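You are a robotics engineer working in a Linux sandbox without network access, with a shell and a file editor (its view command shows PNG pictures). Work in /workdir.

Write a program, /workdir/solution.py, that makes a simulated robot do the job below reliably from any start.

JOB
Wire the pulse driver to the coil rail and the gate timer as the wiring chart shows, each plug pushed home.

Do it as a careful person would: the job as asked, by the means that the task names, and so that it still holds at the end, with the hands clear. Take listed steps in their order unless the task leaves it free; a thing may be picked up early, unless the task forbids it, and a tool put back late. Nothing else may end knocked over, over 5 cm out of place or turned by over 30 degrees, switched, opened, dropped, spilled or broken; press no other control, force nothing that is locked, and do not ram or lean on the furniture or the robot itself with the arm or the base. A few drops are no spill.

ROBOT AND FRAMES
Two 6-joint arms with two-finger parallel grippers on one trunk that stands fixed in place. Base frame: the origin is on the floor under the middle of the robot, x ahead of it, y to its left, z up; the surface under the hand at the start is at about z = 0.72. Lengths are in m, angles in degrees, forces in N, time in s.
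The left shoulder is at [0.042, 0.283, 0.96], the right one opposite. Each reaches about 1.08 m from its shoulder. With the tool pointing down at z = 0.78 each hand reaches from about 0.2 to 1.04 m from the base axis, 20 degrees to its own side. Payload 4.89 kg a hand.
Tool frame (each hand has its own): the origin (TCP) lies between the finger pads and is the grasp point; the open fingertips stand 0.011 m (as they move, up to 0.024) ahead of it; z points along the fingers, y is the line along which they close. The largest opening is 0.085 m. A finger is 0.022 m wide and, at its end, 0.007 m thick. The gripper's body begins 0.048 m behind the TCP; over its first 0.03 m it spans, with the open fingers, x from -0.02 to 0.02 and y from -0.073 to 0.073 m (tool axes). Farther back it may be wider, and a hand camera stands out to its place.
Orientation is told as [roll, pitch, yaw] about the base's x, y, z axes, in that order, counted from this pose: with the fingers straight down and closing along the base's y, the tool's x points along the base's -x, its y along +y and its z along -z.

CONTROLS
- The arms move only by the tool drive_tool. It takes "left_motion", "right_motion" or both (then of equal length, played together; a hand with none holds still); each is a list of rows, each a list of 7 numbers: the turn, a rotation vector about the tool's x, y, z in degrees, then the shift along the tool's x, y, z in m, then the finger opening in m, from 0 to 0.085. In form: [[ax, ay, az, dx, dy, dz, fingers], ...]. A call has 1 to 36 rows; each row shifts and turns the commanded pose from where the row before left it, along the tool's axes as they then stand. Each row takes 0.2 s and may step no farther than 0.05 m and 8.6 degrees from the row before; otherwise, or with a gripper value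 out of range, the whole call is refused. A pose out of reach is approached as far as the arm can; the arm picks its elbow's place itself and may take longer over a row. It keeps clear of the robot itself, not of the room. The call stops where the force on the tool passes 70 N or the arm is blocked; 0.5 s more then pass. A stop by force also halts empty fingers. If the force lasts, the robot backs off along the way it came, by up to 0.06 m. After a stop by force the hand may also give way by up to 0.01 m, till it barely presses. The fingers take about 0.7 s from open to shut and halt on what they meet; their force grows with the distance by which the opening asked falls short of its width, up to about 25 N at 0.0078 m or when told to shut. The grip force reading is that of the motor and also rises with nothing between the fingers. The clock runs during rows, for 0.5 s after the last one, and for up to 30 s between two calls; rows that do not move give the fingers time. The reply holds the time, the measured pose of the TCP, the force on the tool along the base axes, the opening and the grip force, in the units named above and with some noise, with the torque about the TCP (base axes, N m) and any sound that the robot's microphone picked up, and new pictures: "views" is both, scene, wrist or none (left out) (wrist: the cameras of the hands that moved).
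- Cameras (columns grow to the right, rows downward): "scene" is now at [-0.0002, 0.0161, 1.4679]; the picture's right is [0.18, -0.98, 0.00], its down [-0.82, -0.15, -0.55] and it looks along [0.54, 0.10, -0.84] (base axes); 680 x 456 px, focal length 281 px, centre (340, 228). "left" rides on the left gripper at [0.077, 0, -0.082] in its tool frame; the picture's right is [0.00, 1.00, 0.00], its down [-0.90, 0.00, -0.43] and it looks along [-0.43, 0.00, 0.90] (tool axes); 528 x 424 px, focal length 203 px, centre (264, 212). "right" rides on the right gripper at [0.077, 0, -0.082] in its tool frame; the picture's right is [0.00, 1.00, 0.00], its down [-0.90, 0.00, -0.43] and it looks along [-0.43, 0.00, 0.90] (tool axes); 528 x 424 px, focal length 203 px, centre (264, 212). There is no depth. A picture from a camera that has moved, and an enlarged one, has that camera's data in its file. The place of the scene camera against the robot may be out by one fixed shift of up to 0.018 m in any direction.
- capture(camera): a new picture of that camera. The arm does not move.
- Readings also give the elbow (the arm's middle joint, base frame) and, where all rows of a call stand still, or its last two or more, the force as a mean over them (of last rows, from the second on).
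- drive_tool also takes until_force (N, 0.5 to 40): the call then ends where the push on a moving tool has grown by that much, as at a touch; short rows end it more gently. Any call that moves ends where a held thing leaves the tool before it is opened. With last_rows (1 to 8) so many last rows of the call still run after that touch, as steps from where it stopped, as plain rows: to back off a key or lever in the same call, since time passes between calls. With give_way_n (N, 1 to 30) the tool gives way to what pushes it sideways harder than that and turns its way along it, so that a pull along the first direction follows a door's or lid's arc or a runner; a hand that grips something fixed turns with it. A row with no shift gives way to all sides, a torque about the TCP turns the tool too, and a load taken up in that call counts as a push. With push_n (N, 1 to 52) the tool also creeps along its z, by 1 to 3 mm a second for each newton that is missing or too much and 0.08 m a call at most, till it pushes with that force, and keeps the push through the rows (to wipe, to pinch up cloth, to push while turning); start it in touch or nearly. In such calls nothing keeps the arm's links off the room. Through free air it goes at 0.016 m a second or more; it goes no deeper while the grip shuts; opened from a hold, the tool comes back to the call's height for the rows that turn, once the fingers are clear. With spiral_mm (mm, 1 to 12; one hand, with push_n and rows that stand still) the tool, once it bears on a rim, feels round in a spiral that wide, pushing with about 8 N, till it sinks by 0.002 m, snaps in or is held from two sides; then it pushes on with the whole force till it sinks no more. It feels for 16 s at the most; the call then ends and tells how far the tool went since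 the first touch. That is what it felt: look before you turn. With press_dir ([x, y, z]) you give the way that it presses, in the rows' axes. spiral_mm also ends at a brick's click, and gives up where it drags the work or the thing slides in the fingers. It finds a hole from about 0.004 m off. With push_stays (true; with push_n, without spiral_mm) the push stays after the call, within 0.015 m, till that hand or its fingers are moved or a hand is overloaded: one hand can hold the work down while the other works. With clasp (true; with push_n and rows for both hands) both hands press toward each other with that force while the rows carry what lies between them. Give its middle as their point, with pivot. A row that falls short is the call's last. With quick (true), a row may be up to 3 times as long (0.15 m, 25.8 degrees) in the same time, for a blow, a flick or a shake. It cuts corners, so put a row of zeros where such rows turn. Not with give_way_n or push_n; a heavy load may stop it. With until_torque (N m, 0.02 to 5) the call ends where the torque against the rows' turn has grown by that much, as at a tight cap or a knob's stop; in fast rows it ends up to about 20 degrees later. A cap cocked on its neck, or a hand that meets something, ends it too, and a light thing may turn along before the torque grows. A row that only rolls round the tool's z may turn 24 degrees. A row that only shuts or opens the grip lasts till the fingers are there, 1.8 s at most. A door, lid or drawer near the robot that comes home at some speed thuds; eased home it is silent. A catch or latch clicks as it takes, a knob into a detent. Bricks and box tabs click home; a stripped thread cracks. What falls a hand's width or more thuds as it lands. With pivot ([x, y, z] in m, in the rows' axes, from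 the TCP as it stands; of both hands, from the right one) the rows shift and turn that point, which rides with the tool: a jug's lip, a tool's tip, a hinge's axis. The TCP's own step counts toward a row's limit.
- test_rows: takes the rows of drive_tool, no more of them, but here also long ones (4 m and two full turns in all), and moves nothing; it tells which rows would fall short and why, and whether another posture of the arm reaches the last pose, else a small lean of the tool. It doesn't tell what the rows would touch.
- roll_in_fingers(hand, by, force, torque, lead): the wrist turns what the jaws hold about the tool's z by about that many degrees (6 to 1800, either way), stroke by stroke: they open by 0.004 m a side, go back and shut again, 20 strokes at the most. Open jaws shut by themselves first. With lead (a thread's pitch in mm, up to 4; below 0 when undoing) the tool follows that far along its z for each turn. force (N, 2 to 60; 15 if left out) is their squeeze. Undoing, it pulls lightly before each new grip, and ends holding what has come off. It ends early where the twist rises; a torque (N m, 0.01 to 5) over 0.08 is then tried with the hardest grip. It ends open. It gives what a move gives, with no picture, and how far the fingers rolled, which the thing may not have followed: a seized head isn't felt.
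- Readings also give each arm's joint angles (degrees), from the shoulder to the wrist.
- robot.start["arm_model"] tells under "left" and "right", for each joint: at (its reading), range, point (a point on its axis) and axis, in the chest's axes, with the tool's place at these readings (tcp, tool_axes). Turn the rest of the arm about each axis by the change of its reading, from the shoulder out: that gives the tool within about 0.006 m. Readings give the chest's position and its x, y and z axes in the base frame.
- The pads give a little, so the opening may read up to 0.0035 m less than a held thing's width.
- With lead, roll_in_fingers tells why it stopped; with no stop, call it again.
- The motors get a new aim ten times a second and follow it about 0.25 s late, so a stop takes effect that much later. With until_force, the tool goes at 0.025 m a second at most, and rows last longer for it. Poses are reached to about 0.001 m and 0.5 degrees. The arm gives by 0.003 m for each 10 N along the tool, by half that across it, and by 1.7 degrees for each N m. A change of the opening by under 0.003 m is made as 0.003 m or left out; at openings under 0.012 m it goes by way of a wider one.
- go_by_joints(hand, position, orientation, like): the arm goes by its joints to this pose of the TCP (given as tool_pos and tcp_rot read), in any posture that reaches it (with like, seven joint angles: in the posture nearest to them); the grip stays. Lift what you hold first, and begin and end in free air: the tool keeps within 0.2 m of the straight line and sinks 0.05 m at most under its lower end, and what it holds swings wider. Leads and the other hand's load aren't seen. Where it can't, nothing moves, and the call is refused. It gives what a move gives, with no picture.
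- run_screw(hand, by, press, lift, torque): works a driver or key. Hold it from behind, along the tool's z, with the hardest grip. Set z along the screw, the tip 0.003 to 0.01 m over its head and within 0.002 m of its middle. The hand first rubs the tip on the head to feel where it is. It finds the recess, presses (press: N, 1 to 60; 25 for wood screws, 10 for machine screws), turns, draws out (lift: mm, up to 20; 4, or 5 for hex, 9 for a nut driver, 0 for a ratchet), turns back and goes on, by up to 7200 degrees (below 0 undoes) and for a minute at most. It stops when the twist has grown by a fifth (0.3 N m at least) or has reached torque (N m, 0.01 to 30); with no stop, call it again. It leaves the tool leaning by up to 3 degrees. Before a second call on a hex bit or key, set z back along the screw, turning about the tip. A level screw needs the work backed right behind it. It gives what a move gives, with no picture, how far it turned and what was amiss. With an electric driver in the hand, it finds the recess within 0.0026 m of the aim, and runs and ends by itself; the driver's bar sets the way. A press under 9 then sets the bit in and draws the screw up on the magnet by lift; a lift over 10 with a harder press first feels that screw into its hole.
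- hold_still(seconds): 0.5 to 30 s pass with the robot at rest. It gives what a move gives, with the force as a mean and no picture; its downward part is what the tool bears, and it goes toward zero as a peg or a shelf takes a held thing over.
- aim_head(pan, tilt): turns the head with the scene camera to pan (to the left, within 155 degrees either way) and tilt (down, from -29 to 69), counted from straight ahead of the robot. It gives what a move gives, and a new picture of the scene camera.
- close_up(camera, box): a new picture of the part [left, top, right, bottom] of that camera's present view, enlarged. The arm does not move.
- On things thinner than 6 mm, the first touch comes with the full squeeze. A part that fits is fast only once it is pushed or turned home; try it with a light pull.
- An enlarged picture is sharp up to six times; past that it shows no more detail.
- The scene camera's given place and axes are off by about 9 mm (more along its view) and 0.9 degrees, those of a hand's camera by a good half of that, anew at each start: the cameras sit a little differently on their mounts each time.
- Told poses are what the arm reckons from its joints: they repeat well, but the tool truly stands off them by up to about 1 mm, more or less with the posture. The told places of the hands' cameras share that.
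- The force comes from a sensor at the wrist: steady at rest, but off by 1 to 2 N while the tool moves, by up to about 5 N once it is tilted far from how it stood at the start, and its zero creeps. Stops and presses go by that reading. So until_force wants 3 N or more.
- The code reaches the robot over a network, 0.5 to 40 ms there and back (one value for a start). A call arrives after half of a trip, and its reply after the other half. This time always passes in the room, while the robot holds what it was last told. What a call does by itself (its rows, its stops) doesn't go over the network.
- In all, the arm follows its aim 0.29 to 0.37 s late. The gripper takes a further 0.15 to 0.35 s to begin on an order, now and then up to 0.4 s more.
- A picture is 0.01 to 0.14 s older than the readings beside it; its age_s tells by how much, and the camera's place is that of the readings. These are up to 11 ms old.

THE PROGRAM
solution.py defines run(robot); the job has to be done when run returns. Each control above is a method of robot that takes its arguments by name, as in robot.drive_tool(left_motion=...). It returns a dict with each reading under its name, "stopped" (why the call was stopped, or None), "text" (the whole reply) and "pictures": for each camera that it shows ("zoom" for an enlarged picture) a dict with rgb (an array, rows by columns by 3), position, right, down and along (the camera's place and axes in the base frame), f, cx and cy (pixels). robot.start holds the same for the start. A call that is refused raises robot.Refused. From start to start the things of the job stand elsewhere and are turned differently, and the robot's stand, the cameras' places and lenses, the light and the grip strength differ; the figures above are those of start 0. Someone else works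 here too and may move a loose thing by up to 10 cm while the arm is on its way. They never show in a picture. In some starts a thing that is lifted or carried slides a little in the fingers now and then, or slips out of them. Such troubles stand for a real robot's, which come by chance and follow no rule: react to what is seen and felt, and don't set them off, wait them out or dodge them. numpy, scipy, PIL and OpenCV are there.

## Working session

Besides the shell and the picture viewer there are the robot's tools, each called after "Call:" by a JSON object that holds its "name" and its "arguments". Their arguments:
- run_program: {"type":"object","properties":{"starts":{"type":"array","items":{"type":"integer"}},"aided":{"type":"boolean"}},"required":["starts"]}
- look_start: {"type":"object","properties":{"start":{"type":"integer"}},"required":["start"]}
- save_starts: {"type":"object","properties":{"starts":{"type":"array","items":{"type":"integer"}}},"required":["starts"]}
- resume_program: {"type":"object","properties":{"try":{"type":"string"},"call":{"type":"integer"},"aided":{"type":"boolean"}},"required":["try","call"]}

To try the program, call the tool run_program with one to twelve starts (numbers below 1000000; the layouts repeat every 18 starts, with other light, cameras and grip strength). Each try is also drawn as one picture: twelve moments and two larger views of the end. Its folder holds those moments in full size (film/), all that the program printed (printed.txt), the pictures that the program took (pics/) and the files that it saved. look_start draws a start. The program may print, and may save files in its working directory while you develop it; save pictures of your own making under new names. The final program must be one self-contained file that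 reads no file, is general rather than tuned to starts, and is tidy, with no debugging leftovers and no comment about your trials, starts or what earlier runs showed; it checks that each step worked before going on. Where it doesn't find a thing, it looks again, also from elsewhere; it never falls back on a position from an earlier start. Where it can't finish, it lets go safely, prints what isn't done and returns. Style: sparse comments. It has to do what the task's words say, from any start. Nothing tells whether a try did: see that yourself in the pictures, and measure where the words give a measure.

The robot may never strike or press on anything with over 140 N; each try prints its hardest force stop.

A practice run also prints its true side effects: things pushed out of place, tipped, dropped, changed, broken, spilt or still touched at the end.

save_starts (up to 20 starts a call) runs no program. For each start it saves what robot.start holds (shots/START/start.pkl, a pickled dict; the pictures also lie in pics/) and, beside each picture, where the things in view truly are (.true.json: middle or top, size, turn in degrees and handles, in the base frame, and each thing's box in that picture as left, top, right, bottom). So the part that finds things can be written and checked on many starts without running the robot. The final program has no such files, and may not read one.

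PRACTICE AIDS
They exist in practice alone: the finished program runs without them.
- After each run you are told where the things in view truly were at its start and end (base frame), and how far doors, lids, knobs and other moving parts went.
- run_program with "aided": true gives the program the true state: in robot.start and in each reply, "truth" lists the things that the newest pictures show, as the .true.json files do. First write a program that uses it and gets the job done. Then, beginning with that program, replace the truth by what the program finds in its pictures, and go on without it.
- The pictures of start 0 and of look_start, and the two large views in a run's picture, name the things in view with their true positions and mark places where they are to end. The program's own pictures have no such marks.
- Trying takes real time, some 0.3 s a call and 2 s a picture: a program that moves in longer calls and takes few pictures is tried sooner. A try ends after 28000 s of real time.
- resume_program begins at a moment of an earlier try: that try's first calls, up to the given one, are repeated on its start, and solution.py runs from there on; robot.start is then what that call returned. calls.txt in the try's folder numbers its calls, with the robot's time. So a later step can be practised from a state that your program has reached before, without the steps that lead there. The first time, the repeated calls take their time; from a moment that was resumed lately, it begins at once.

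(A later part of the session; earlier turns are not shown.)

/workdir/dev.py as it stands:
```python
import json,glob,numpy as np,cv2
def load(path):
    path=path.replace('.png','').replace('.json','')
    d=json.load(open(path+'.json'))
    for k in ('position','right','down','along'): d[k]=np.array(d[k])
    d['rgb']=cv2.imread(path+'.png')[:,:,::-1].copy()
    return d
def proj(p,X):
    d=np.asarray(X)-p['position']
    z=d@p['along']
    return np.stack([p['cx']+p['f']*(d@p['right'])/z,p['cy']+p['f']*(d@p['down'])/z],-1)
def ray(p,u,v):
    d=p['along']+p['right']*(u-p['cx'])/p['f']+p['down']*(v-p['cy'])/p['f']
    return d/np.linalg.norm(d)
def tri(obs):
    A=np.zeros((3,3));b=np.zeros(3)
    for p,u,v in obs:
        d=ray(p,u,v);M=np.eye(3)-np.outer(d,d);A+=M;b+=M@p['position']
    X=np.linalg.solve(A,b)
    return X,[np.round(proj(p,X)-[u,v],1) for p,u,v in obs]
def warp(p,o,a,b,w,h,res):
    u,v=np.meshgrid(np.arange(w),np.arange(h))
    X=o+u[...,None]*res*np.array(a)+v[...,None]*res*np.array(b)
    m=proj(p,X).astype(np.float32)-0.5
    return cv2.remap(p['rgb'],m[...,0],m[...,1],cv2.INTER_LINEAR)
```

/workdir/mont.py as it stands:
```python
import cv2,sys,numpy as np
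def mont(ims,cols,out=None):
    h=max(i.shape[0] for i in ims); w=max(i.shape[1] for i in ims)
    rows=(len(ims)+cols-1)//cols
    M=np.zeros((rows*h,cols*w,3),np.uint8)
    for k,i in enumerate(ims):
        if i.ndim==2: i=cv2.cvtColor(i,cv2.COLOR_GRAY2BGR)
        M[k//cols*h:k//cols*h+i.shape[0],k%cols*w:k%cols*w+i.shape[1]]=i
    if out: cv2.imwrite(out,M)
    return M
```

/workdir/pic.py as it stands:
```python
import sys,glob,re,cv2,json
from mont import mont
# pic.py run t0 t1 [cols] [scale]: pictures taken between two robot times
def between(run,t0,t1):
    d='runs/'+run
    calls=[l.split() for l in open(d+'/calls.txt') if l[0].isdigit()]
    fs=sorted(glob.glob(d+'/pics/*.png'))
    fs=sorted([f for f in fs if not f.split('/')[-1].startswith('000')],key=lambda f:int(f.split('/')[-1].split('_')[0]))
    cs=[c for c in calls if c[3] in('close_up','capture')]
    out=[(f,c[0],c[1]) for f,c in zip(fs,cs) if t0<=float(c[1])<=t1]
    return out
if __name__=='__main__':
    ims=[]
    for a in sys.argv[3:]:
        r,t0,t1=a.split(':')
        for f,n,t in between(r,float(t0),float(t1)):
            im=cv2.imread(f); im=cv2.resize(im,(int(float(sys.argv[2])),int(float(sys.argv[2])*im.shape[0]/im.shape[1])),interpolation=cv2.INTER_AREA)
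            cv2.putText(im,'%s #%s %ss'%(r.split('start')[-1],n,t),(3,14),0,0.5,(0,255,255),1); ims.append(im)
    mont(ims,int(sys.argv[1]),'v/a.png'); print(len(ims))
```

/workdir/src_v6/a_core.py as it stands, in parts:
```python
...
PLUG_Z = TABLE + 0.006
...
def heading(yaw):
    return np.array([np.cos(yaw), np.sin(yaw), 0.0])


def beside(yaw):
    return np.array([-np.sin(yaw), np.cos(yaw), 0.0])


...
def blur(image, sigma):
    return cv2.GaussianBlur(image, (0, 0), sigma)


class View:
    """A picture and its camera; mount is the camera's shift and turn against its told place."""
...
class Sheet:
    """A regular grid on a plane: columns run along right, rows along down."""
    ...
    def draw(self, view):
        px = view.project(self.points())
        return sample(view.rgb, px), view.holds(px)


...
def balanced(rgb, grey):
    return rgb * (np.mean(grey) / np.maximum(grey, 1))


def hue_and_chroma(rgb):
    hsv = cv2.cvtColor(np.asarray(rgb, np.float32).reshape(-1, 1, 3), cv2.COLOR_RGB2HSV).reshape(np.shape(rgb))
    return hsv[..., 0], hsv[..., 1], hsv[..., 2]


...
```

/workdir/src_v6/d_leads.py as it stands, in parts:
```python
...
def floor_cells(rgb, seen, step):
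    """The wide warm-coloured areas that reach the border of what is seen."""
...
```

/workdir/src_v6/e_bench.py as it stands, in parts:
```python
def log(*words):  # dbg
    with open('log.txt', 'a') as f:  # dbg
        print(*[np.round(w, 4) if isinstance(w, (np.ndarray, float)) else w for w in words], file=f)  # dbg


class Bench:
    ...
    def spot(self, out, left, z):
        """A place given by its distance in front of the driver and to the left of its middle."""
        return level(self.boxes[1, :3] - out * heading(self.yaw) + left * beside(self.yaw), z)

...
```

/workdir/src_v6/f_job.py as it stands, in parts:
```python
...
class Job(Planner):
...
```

View /workdir/v/a.png

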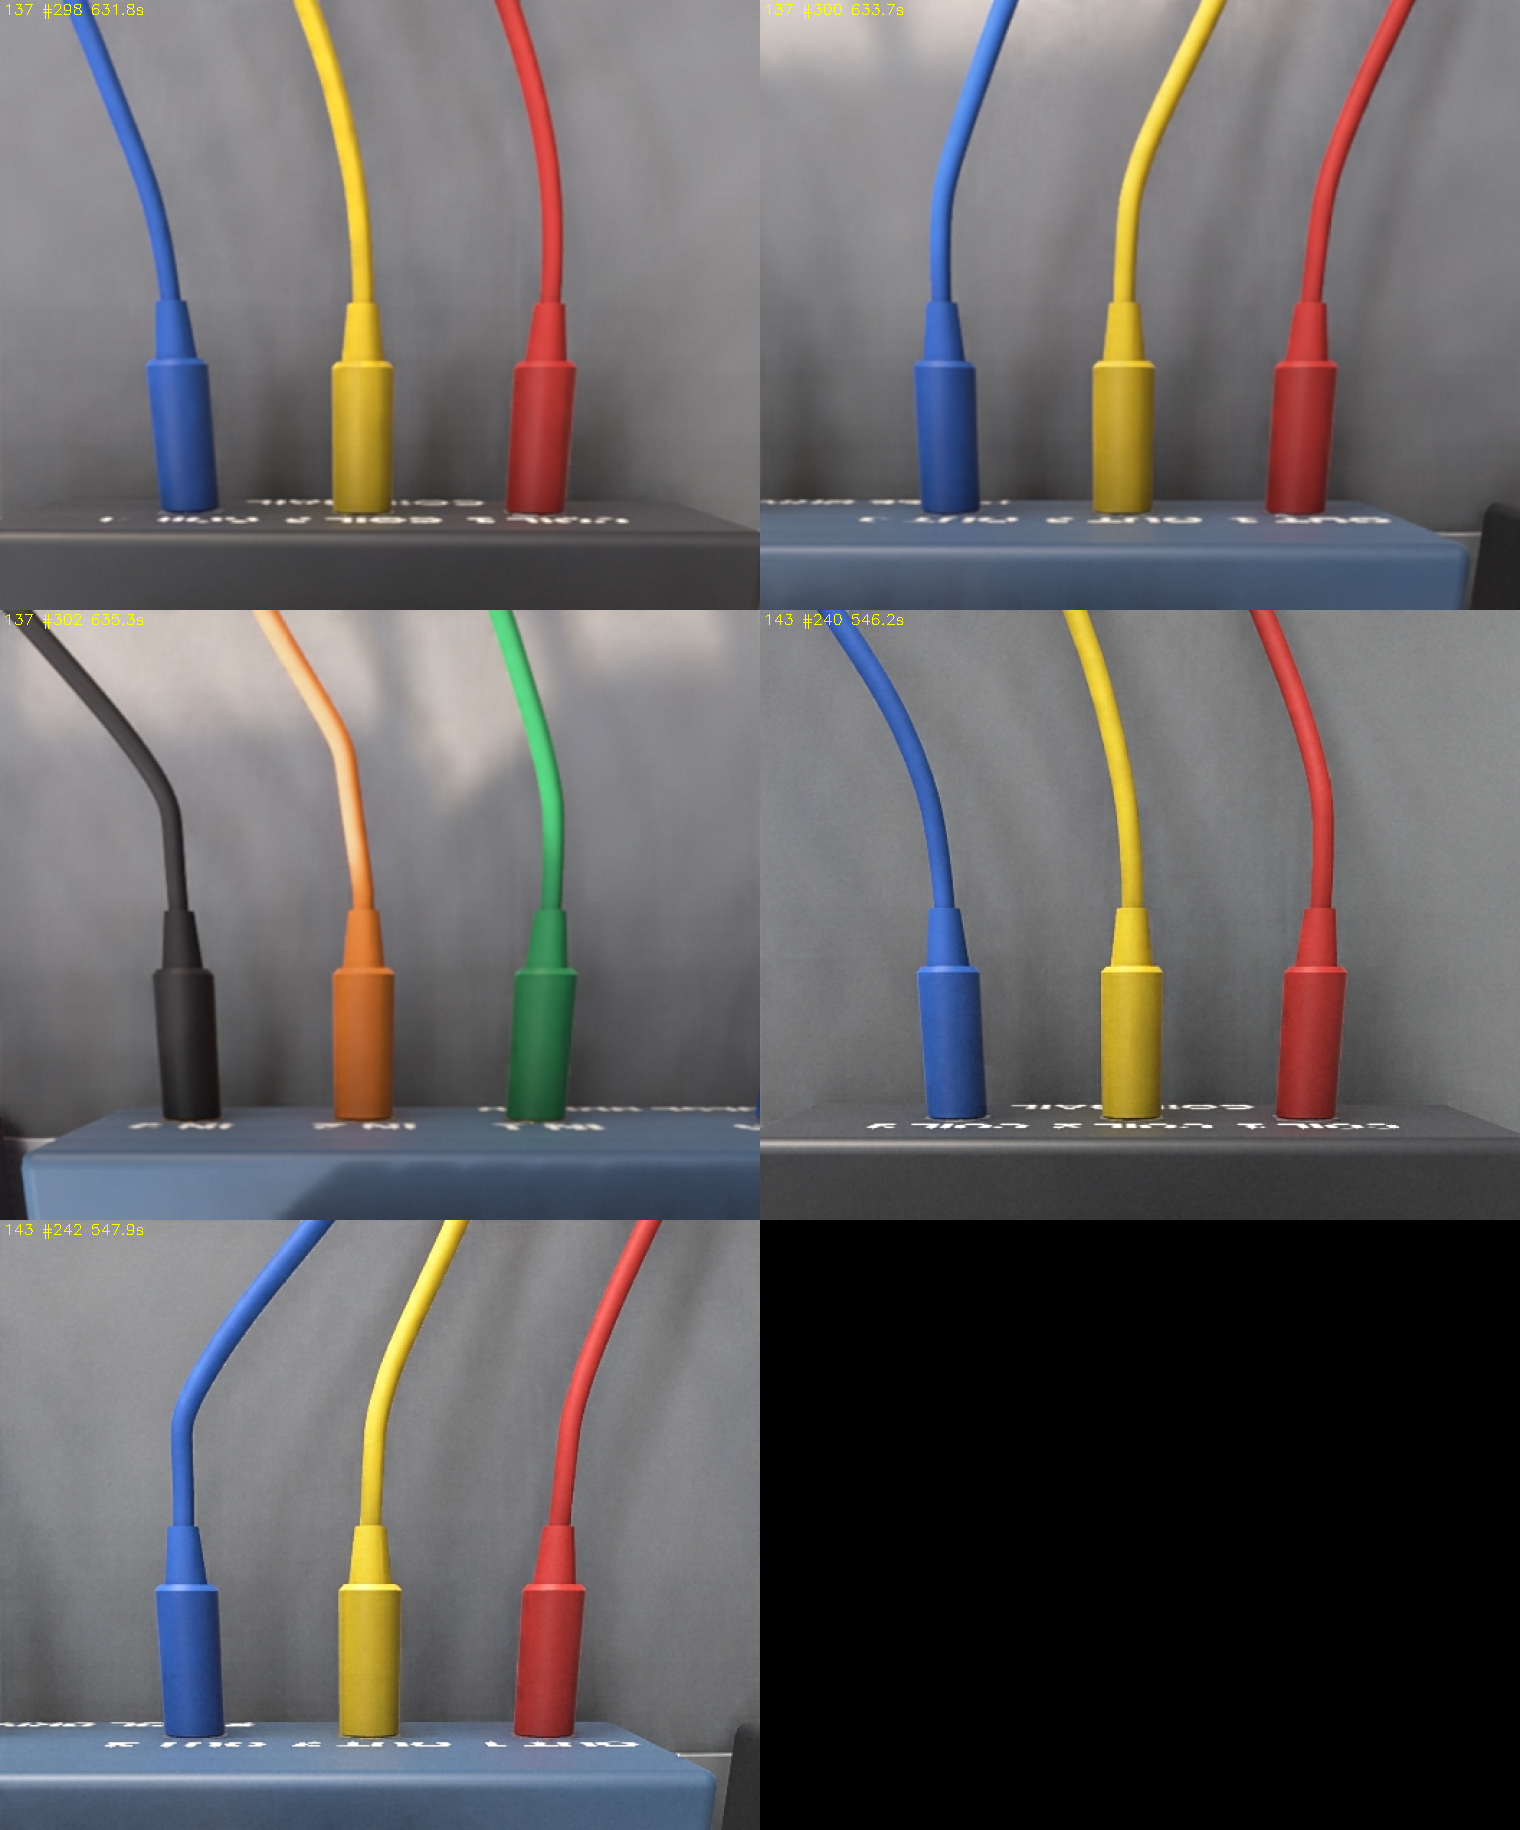

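```bash
cd /workdir && python3 pic.py 2 760 017_start137:187:193 017_start137:242:245 017_start137:531:536 && cat t_plan.py
```

```text
9
# offline planner on the overviews of a run:  t_plan.py run:i,j
import sys,glob,re,json,time,types
from dev import load
from mont import mont
src=''.join(open(f'src/{n}.py').read() for n in ('a_core','b_boxes','c_sockets','d_leads','d2_held','e_bench','f_job'))
exec(src)
def log(*w): print(*w)
CH=['red','yellow','blue','red','yellow','blue','green','orange','black','green','orange','black']
BGR=dict(red=(0,0,255),orange=(0,140,255),yellow=(0,230,230),green=(0,200,0),blue=(255,80,0),black=(0,0,0))
def paint(g):
    im=np.full(g.sheet.shape+(3,),255.0)
    for c in COLOURS: im=im*(1-g.shares[c][...,None])+g.shares[c][...,None]*np.array(BGR[c])
    im[~g.seen]=200
    return im.astype(np.uint8)
def jobs(run,idx):
    d='runs/'+run
    t=open(d+'/log.txt').read()
    b=np.array([float(x) for x in re.search(r'boxes \[(.*?)\]',t,re.S).group(1).split()]).reshape(3,4)
    fs=[f for f in sorted(glob.glob(d+'/pics/*zoom.json')) if 1.07<json.load(open(f))['position'][2]<1.11 and json.load(open(f))['along'][2]<-0.85]
    states=[];seated=set();last=None;laid=dict.fromkeys(COLOURS,0);col=None
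    for l in t.split('\n'):
        if ' order ' in l or l.startswith('    beneath') or l.startswith('under'): states.append((set(seated),dict(laid)))
        m=re.search(r' take (\w+)',l)
        if m: col=m[1]
        if ' ready ' in l or 'far end' in l: laid[col]=max(laid.values())+1
        m=re.search(r' ready (\w+ \d)',l)
        if m: last=NAMES.index(m[1])
        if 'snap' in l and last is not None: seated.add(last)
    for i in idx:
        if 2*i+1>=len(fs) or i>=len(states): continue
        j=Job.__new__(Job); j.boxes=b;j.chart=CH;j.seated,j.laid=states[i];j.setbacks=dict.fromkeys(COLOURS,0);j.hand='left'
        j.target=None;j.layouts=[];j.missed=[];j.waiting=set();j.awkward=set()
        j.note=lambda *w:print(*w)
        sh=Sheet(j.spot(0.155,0,PLUG_Z),-beside(j.yaw),-heading(j.yaw),0.74,0.31,0.001)
        vs=[View(load(f[:-5])) for f in fs[2*i:2*i+2]]
        j.front=j.table_front(vs)
        j.scene=Ground(vs,sh,j.on_table(sh.points()))
        j.overview=lambda left,j=j:j.scene
        yield j
if __name__=='__main__':
  ims=[]
  for a in sys.argv[1:]:
    p=a.split(':')
    for j in jobs(p[0],[int(x) for x in p[1].split(',')]):
        print('==',a); t0=time.time()
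        g=j.scene;im=paint(g);sh=g.sheet
        j.take_stock(0)
        act,lead,*rest=j.next_step()
        P=lambda q:tuple(int(x) for x in sh.cell(q))
        if rest:
            plug,hand=rest[0][0]
            c,_,n,y=j.layout(lead,plug,[hand])
            cv2.polylines(im,[np.array([P(q) for q in laid_line(sh_,n,y,lead.side(plug))]) for sh_ in LAID_SHAPES],False,BGR[lead.colour],1); cv2.circle(im,P(n),8,(255,0,255),2); cv2.circle(im,P(plug.place),14,(255,0,255),2)
        print('   time %.1f'%(time.time()-t0))
        cv2.putText(im,a+' '+act.__name__+' '+lead.colour+' for '+str(j.target),(3,305),0,0.5,(0,0,0),1)
        for c,l in j.leads.items():
            cv2.polylines(im,[sh.cell(l.line).round().astype(np.int32)],False,(255,0,255),1)
            for k,pl in enumerate(l.ends):
                q=P(pl.place)
                cv2.putText(im,'%s%d'%(c[0],pl.score*100),(q[0]-15,q[1]-25-10*k),0,0.4,(128,0,128),1)
        ims.append(im)
  mont(ims,3,'v/a.png')
```

View /workdir/v/a.png

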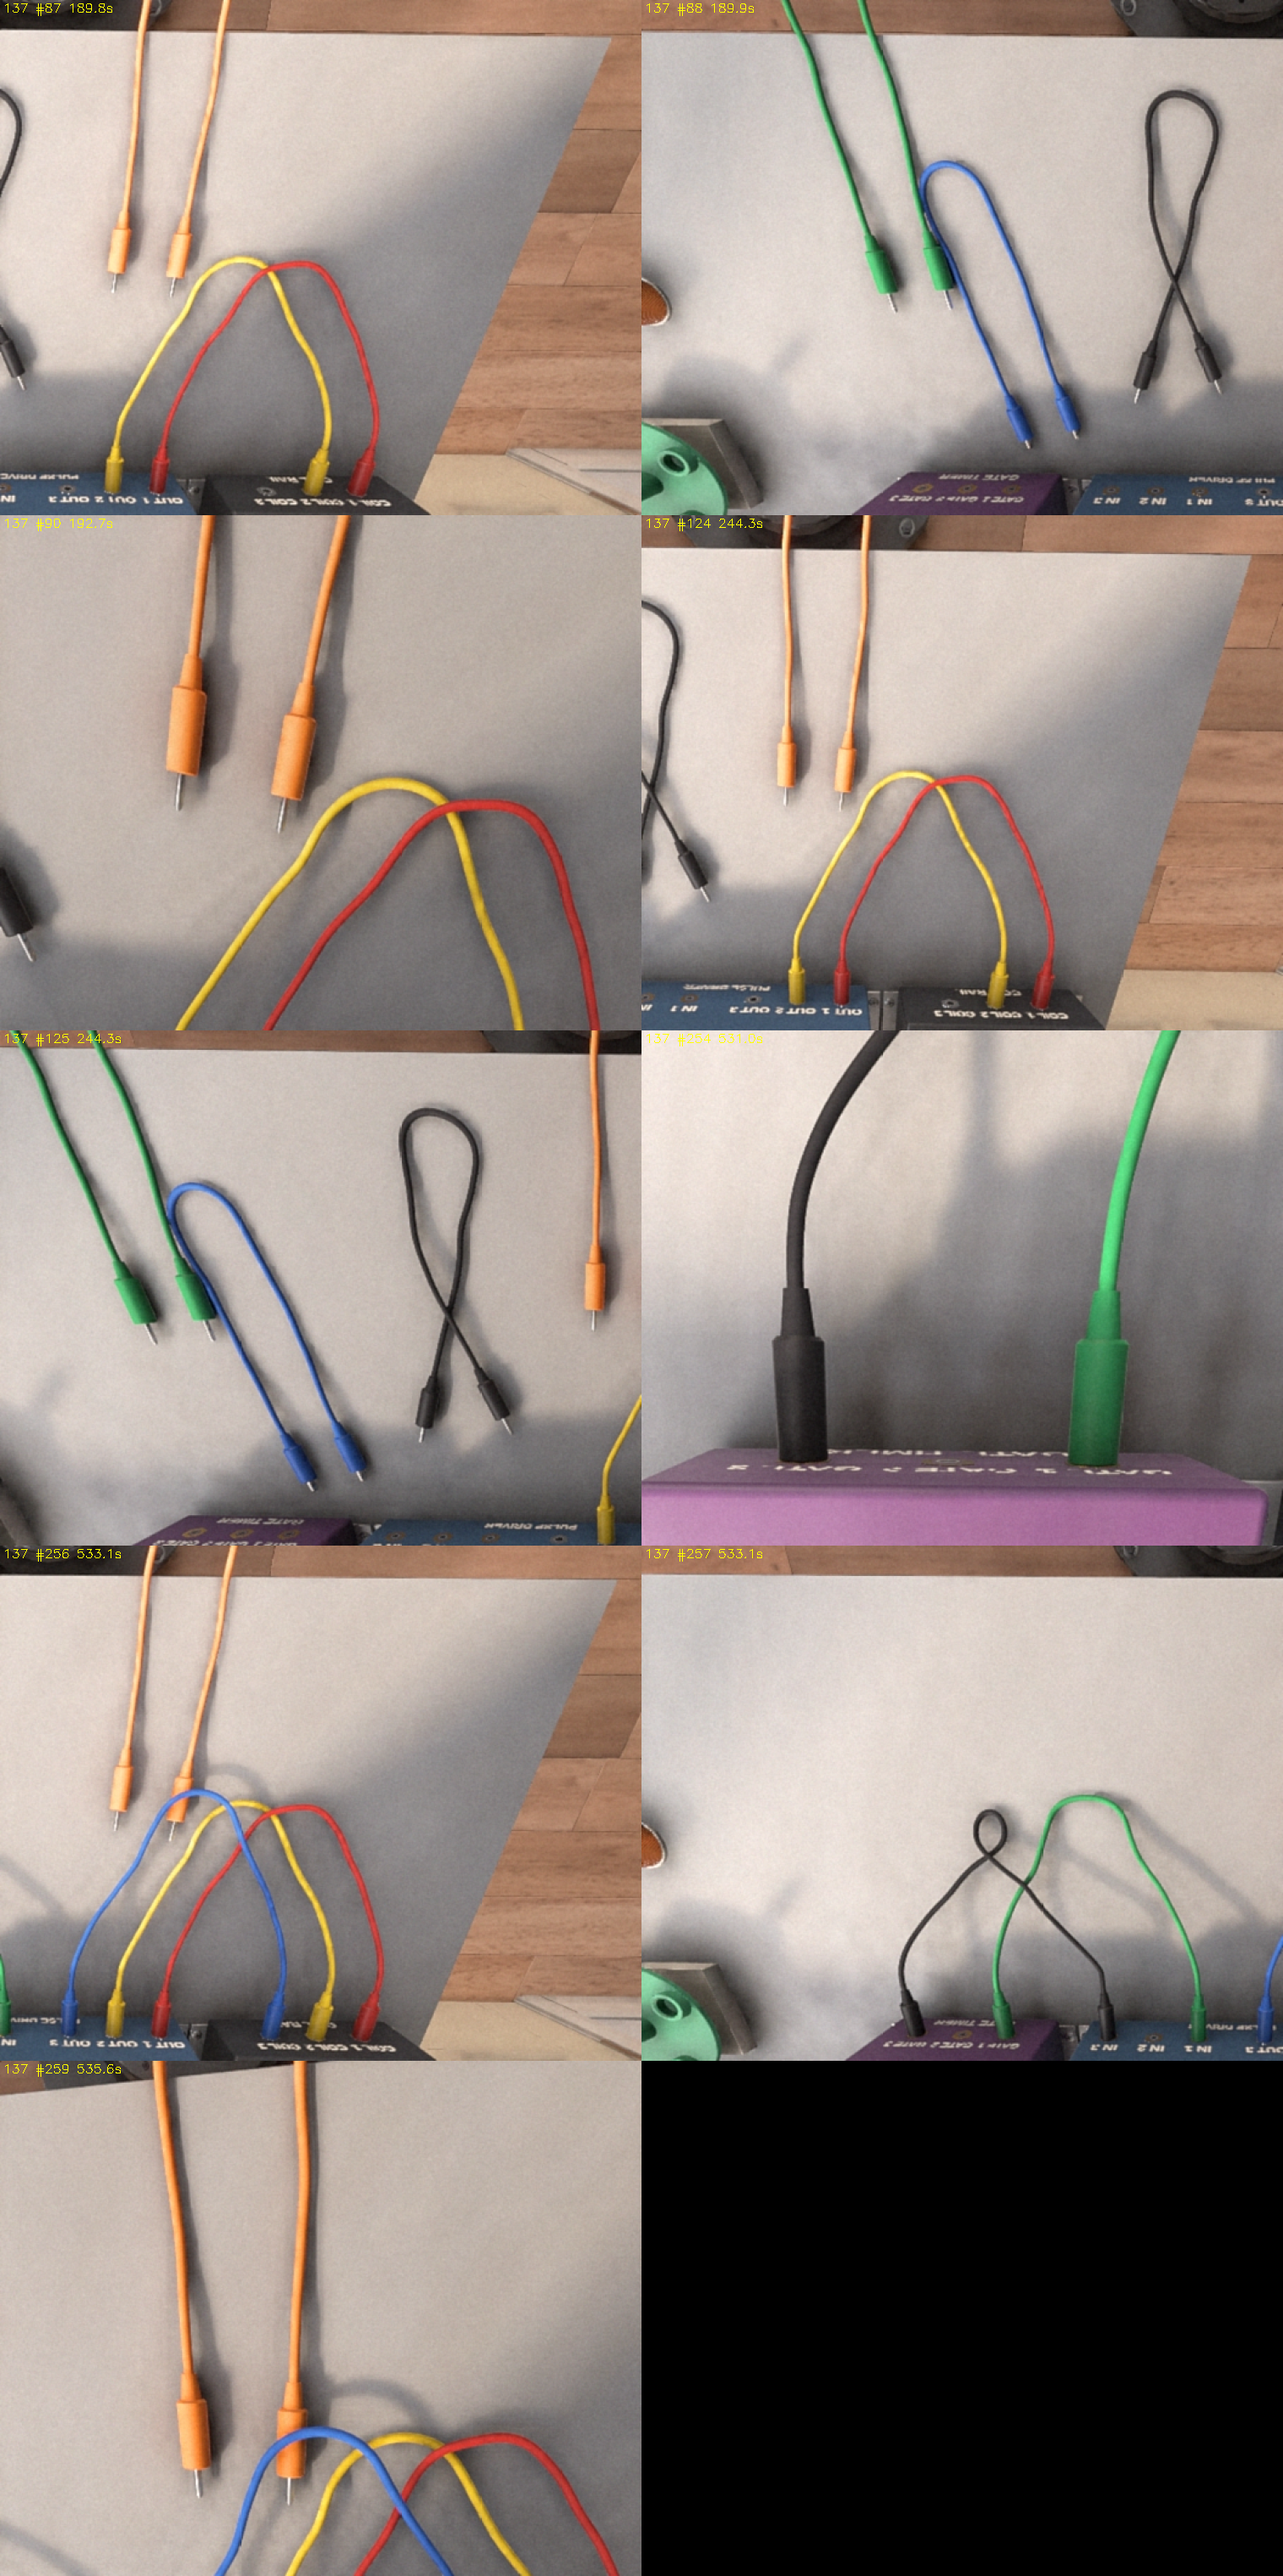

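```bash
cd /workdir && python3 t_plan.py 017_start137:0,1,2,3,4,5,6,9,10,11 2>&1 | tail -50
```

```text
== 017_start137:0,1,2,3,4,5,6,9,10,11
    beneath {'orange': ['red']}
target yellow ['orange', 'red'] True
    ways [(3.7, 'red', 1, 'left'), (3.9, 'red', -1, 'left'), (28.3, 'orange', 1, 'left'), (28.4, 'orange', -1, 'right')]
   time 2.1
== 017_start137:0,1,2,3,4,5,6,9,10,11
    beneath {'green': ['red'], 'black': ['red']}
target yellow ['orange'] True
    ways [(6.1, 'orange', 1, 'left'), (70.7, 'orange', -1, 'left')]
   time 1.6
== 017_start137:0,1,2,3,4,5,6,9,10,11
    beneath {'orange': ['yellow'], 'green': ['red'], 'black': ['red']}
target red ['orange'] True
    ways [(18.6, 'orange', -1, 'left'), (26.9, 'orange', 1, 'left')]
   time 1.3
== 017_start137:0,1,2,3,4,5,6,9,10,11
    beneath {}
target blue [] True
   time 0.5
== 017_start137:0,1,2,3,4,5,6,9,10,11
    beneath {}
target blue [] True
   time 0.5
== 017_start137:0,1,2,3,4,5,6,9,10,11
    beneath {}
target blue [] True
   time 0.5
== 017_start137:0,1,2,3,4,5,6,9,10,11
    beneath {'orange': ['blue']}
target green ['black'] True
    ways [(1.7, 'black', 1, 'left'), (2.1, 'black', -1, 'left')]
   time 1.1
== 017_start137:0,1,2,3,4,5,6,9,10,11
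    beneath {'orange': ['blue']}
target orange [] False
    ways [(23.1, 'orange', 1, 'left'), (72.6, 'orange', -1, 'left')]
   time 0.8
== 017_start137:0,1,2,3,4,5,6,9,10,11
    beneath {'orange': ['blue']}
target orange [] False
    ways [(22.2, 'orange', 1, 'left'), (72.7, 'orange', -1, 'left')]
   time 0.8
== 017_start137:0,1,2,3,4,5,6,9,10,11
    beneath {}
target orange [] True
   time 0.2
```

View /workdir/v/a.png

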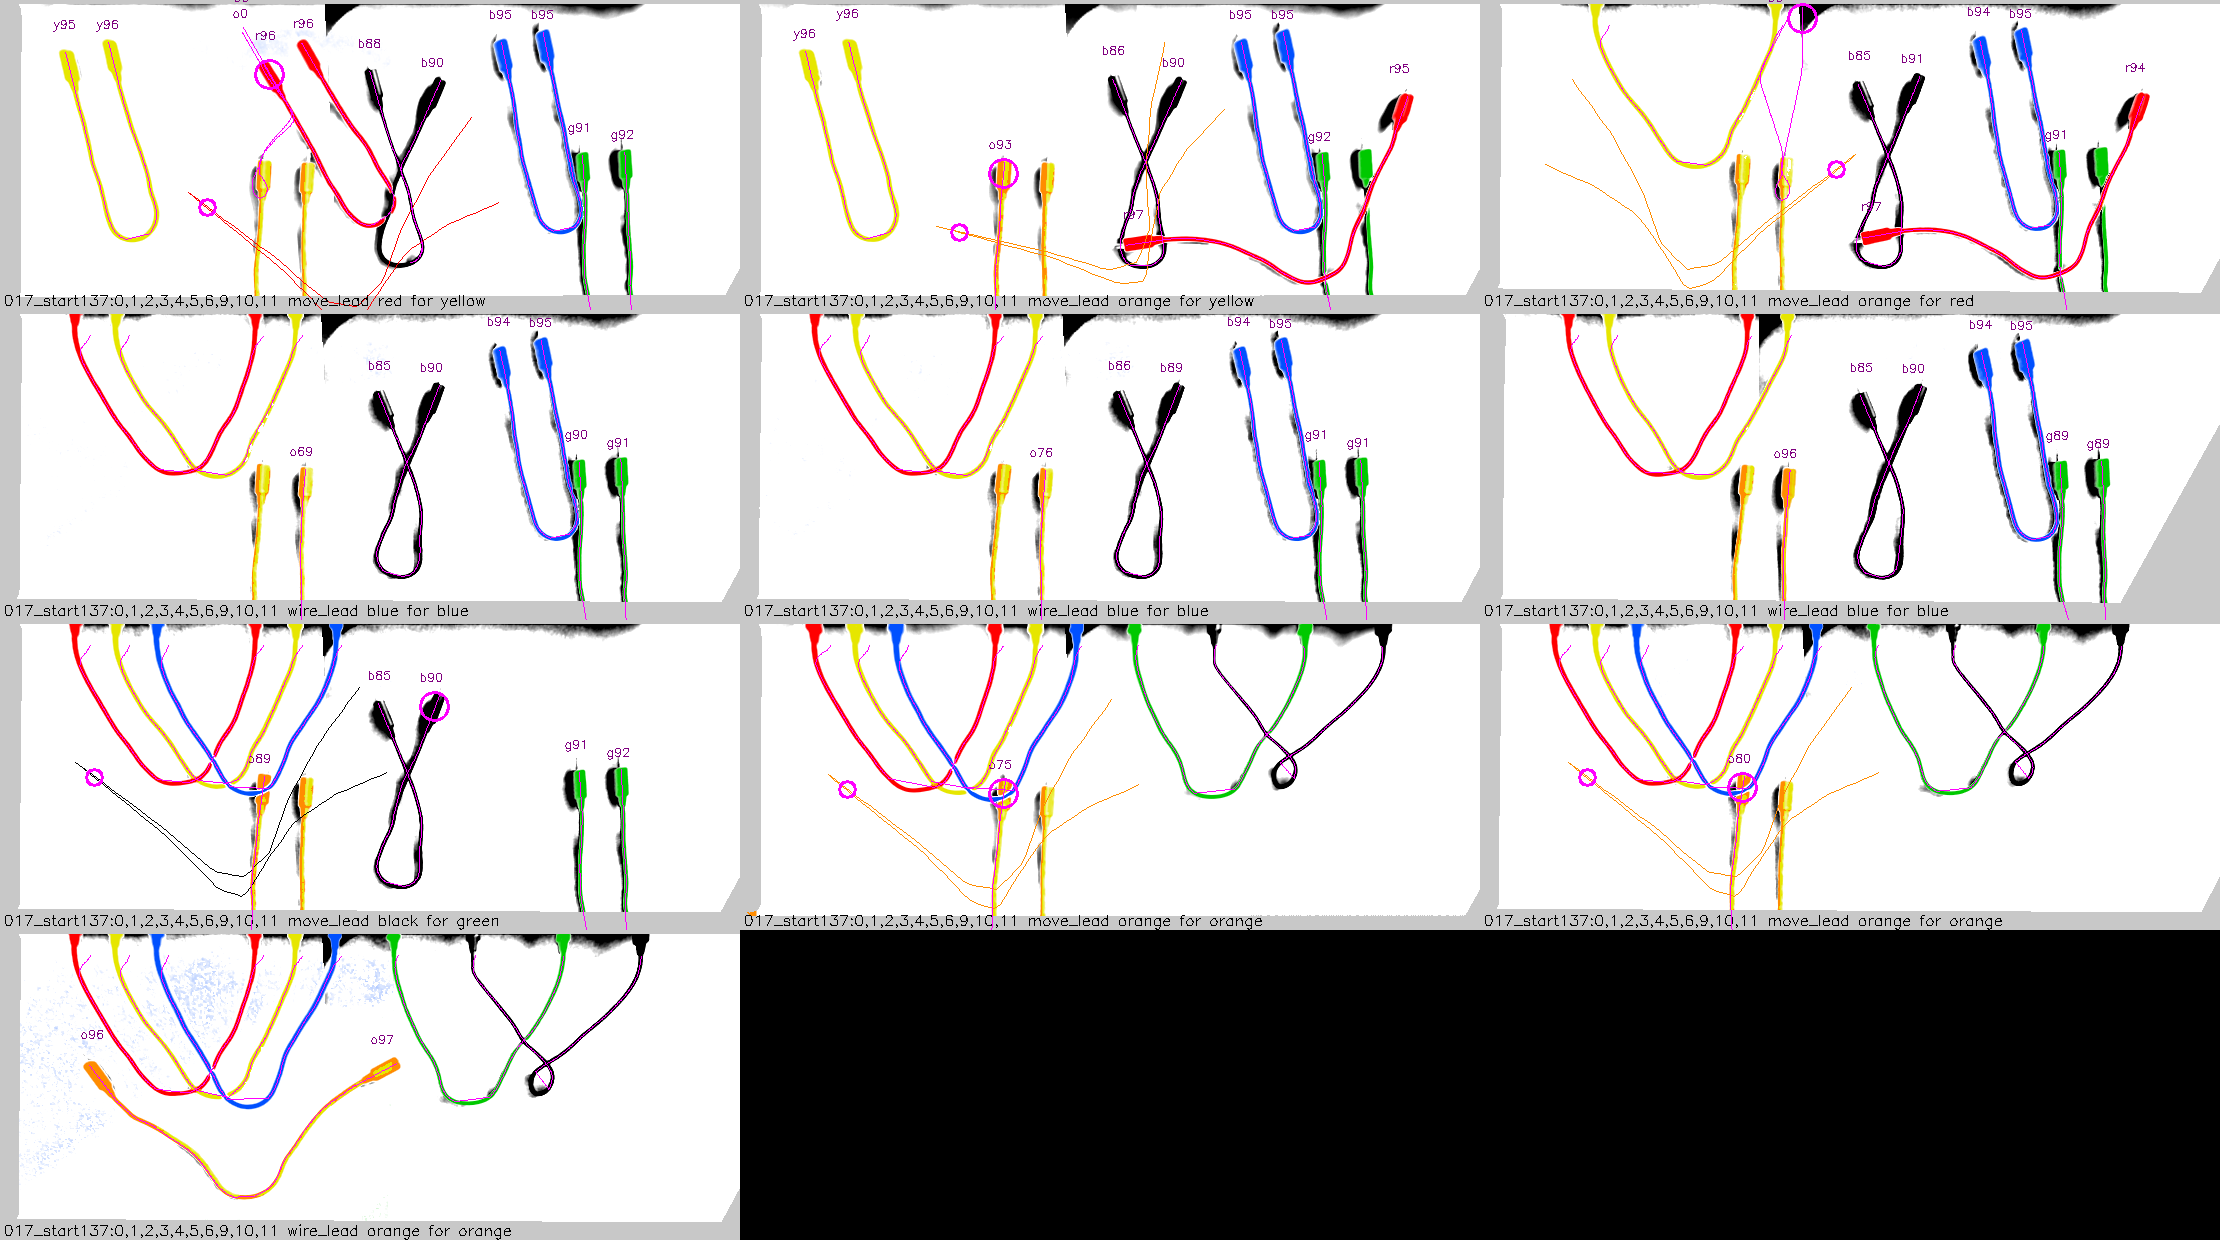

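```bash
cd /workdir && cat > t_hue.py <<'EOF'
import sys,glob,re,json,pickle
from dev import load
from multiprocessing import Pool
src=''.join(open(f'src/{n}.py').read() for n in ('a_core','b_boxes','c_sockets','d_leads','d2_held','e_bench','f_job'))
exec(src)
def one(d):
    try:
        t=open(d+'/log.txt').read()
        b=np.array([float(x) for x in re.search(r'boxes \[(.*?)\]',t,re.S).group(1).split()]).reshape(3,4)
    except Exception: return None
    fs=[f for f in sorted(glob.glob(d+'/pics/*zoom.json')) if 1.07<json.load(open(f))['position'][2]<1.11 and json.load(open(f))['along'][2]<-0.85]
    j=Job.__new__(Job); j.boxes=b
    sh=Sheet(j.spot(0.145,0,PLUG_Z),-beside(j.yaw),-heading(j.yaw),0.56,0.27,0.001)
    out=[]
    for f in fs[:16]:
        v=View(load(f[:-5]))
        raw,seen=sh.draw(v)
        if seen.sum()<100: continue
        grey=np.median(raw[seen],axis=0)
        rgb=balanced(raw,grey).astype(np.float32)
        seen&=~floor_cells(rgb,seen,sh.step)
        bright=np.where(seen,rgb.mean(-1),np.median(rgb.mean(-1)[seen]))
        small=cv2.resize(bright.clip(0,255),None,fx=.5,fy=.5,interpolation=cv2.INTER_AREA)
        table=cv2.resize(cv2.medianBlur(small.astype(np.uint8),35),sh.shape[::-1]).astype(np.float32)
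        ratio=(blur(rgb,.5)+2)/(table[...,None]+2)
        hue,_,val=hue_and_chroma(ratio); ch=val-ratio.min(-1)
        m=seen&(ch>0.3)&(ch>0.8*ndimage.maximum_filter(ch,7))&((hue<80)|(hue>330))
        rb=blur(raw,.5)
        out.append(np.column_stack([rb[m],np.tile(grey,(m.sum(),1)),(hue[m]+180)%360-180,ch[m]]))
    return d,np.concatenate(out)
if __name__=='__main__':
    ds=[d for p in ('runs/013_*','runs/014_*','runs/016_*','runs/017_*','runs/012_*') for d in sorted(glob.glob(p))]
    r=[x for x in Pool(6).map(one,ds) if x]
    pickle.dump(r,open('hue.pkl','wb'))
    print(len(r))
EOF
python3 t_hue.py && cat > t_hue2.py <<'EOF'
import pickle,numpy as np,cv2
from mont import mont
r=pickle.load(open('hue.pkl','rb'))
def plot(x,y,name):
    H,_,_=np.histogram2d(y,x,bins=(200,206),range=((-20,80),(50,256)))
    im=(255-255*np.log1p(H)/np.log1p(H.max())).astype(np.uint8)[::-1]
    im=cv2.cvtColor(cv2.resize(im,None,fx=3,fy=3,interpolation=0),8)
    for h in range(-10,80,10):
        yy=int((80-h)*6); cv2.line(im,(0,yy),(30,yy),(0,0,255)); cv2.putText(im,str(h),(32,yy+4),0,.4,(0,0,255))
    for v in range(100,256,25):
        xx=(v-50)*3; cv2.line(im,(xx,600),(xx,585),(255,0,0)); cv2.putText(im,str(v),(xx-10,582),0,.4,(255,0,0))
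    cv2.putText(im,name,(80,15),0,.5,(0,0,0))
    return im
a=np.concatenate([x for _,x in r])
rawhue=lambda a:(cv2.cvtColor(a[None,:,:3].astype(np.float32),cv2.COLOR_RGB2HSV)[0,:,0]+180)%360-180
b=[x for d,x in r if '137' in d][0]
mont([plot(a[:,0],a[:,6],'all: hue vs raw R'),plot(a[:,0],rawhue(a),'all: raw hue vs raw R'),plot(b[:,0],b[:,6],'137'),plot(b[:,0],rawhue(b),'137 raw')],2,'v/a.png')
EOF
python3 t_hue2.py
```

```text
multiprocessing.pool.RemoteTraceback: 
"""
Traceback (most recent call last):
  File "/workdir/t_hue.py", line 30, in one
    return d,np.concatenate(out)
             ~~~~~~~~~~~~~~^^^^^
ValueError: need at least one array to concatenate
"""

The above exception was the direct cause of the following exception:

Traceback (most recent call last):
  File "/workdir/t_hue.py", line 33, in <module>
    r=[x for x in Pool(6).map(one,ds) if x]
                  ~~~~~~~~~~~^^^^^^^^
ValueError: need at least one array to concatenate
python3.13: can't open file '/workdir/t_hue2.py': [Errno 2] No such file or directory
```

View /workdir/v/a.png

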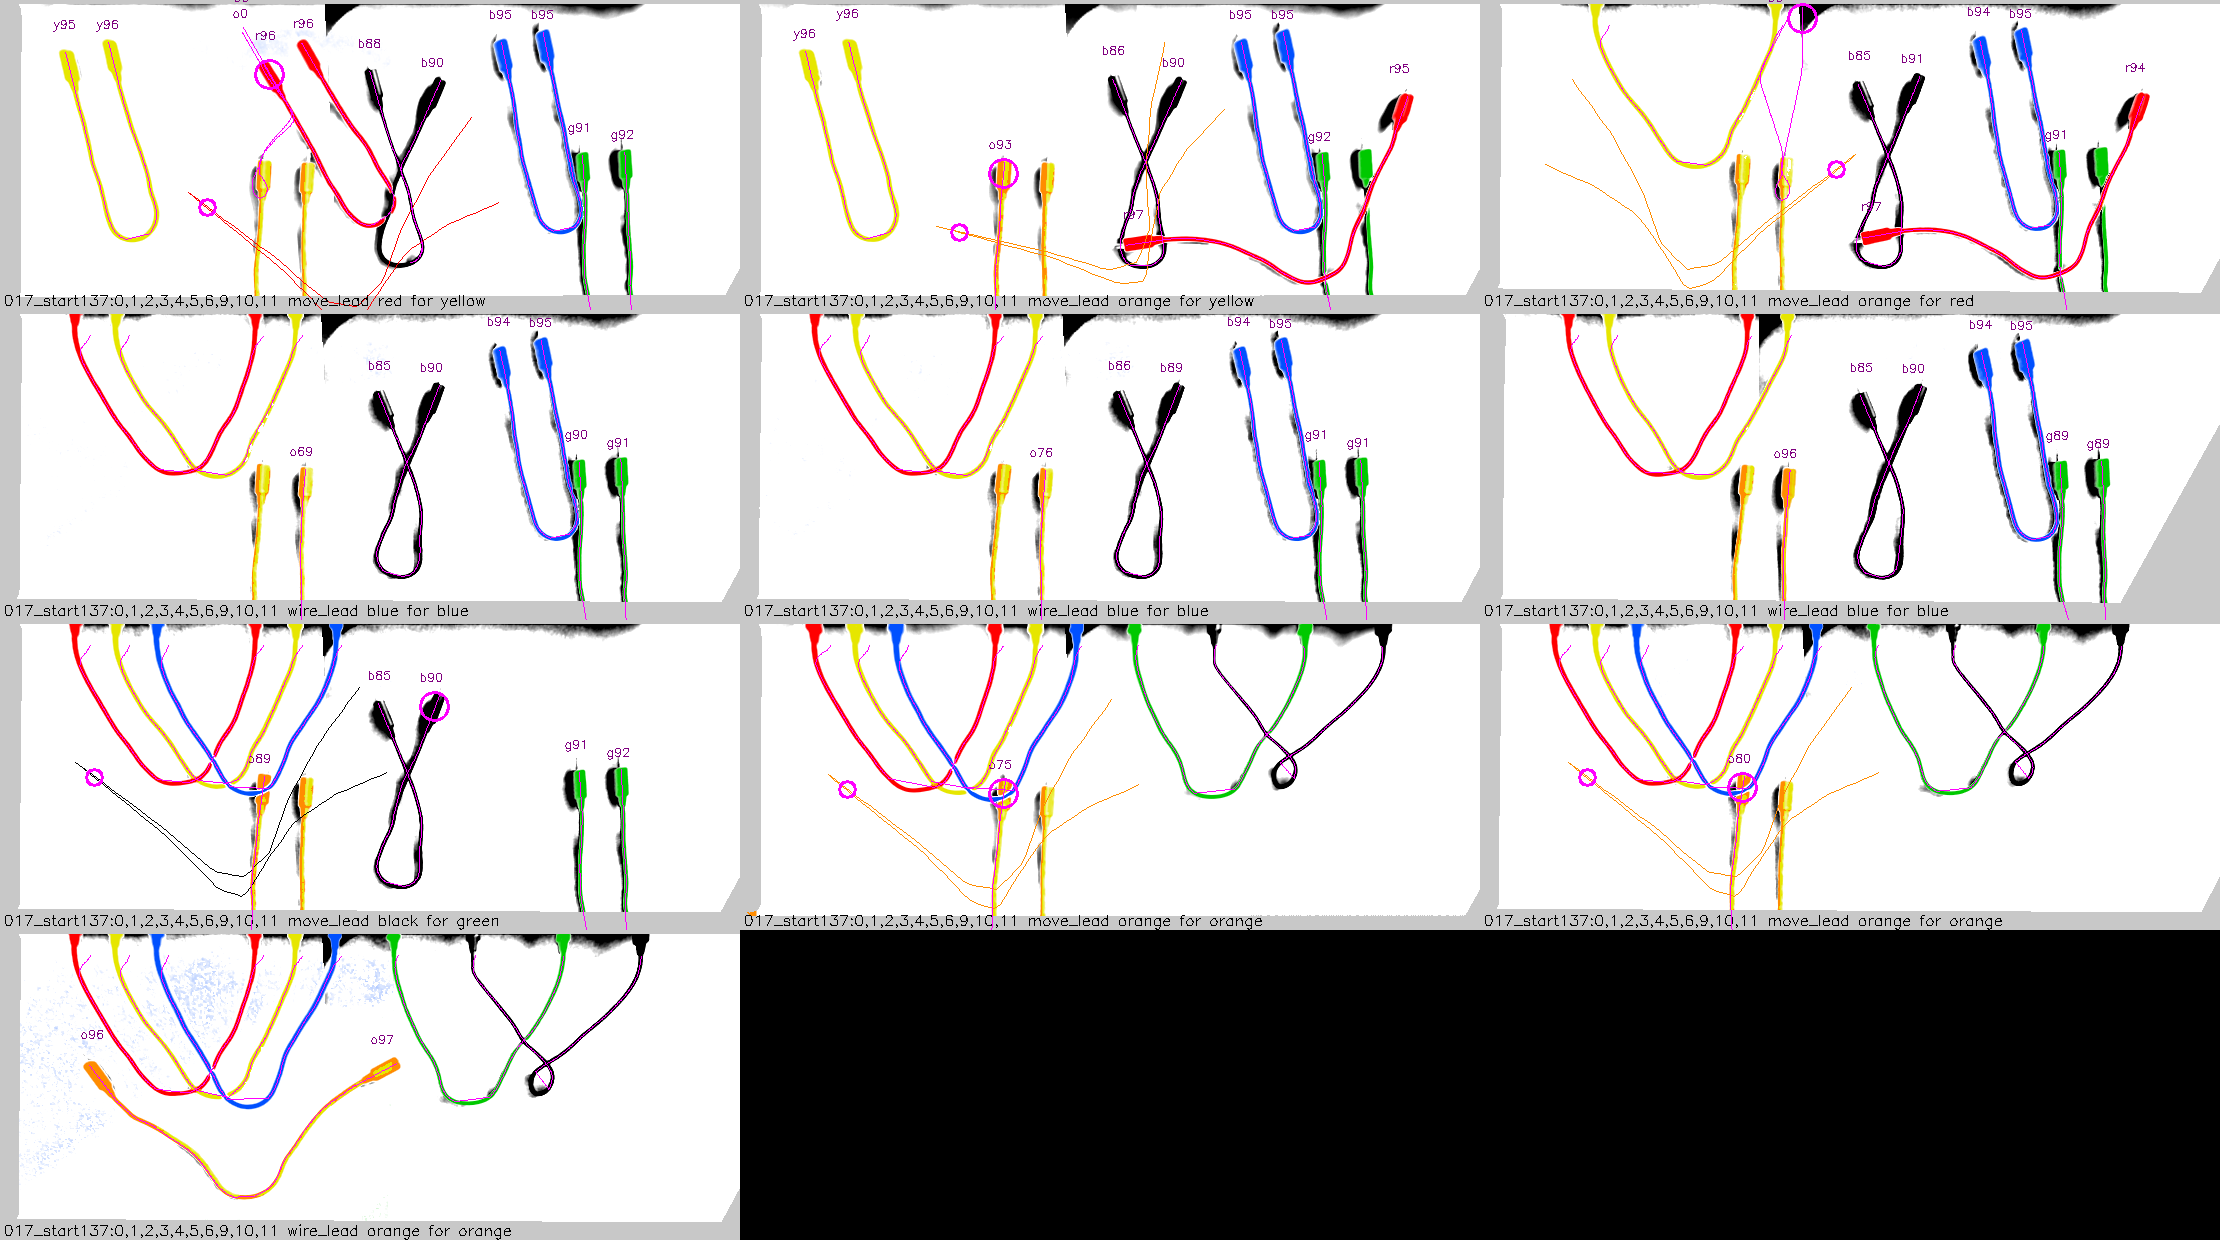

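```bash
cd /workdir && sed -i 's/    return d,np.concatenate(out)/    return (d,np.concatenate(out)) if out else None/' t_hue.py && python3 t_hue.py; cat > t_hue2.py <<'EOF'
import pickle,numpy as np,cv2
from mont import mont
r=pickle.load(open('hue.pkl','rb'))
def plot(x,y,name):
    H,_,_=np.histogram2d(y,x,bins=(200,206),range=((-20,80),(50,256)))
    im=(255-255*np.log1p(H)/np.log1p(H.max())).astype(np.uint8)[::-1]
    im=cv2.cvtColor(cv2.resize(im,None,fx=3,fy=3,interpolation=0),8)
    for h in range(-10,80,10):
        yy=int((80-h)*6); cv2.line(im,(0,yy),(30,yy),(0,0,255)); cv2.putText(im,str(h),(32,yy+4),0,.4,(0,0,255))
    for v in range(100,256,25):
        xx=(v-50)*3; cv2.line(im,(xx,600),(xx,585),(255,0,0)); cv2.putText(im,str(v),(xx-10,582),0,.4,(255,0,0))
    cv2.putText(im,name,(80,15),0,.5,(0,0,0))
    return im
a=np.concatenate([x for _,x in r])
rawhue=lambda a:(cv2.cvtColor(a[None,:,:3].astype(np.float32),cv2.COLOR_RGB2HSV)[0,:,0]+180)%360-180
b=[x for d,x in r if '137' in d][0]
mont([plot(a[:,0],a[:,6],'all: hue vs raw R'),plot(a[:,0],rawhue(a),'all: raw hue vs raw R'),plot(b[:,0],b[:,6],'137'),plot(b[:,0],rawhue(b),'137 raw')],2,'v/b.png')
EOF
python3 t_hue2.py
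```

```text
45
```

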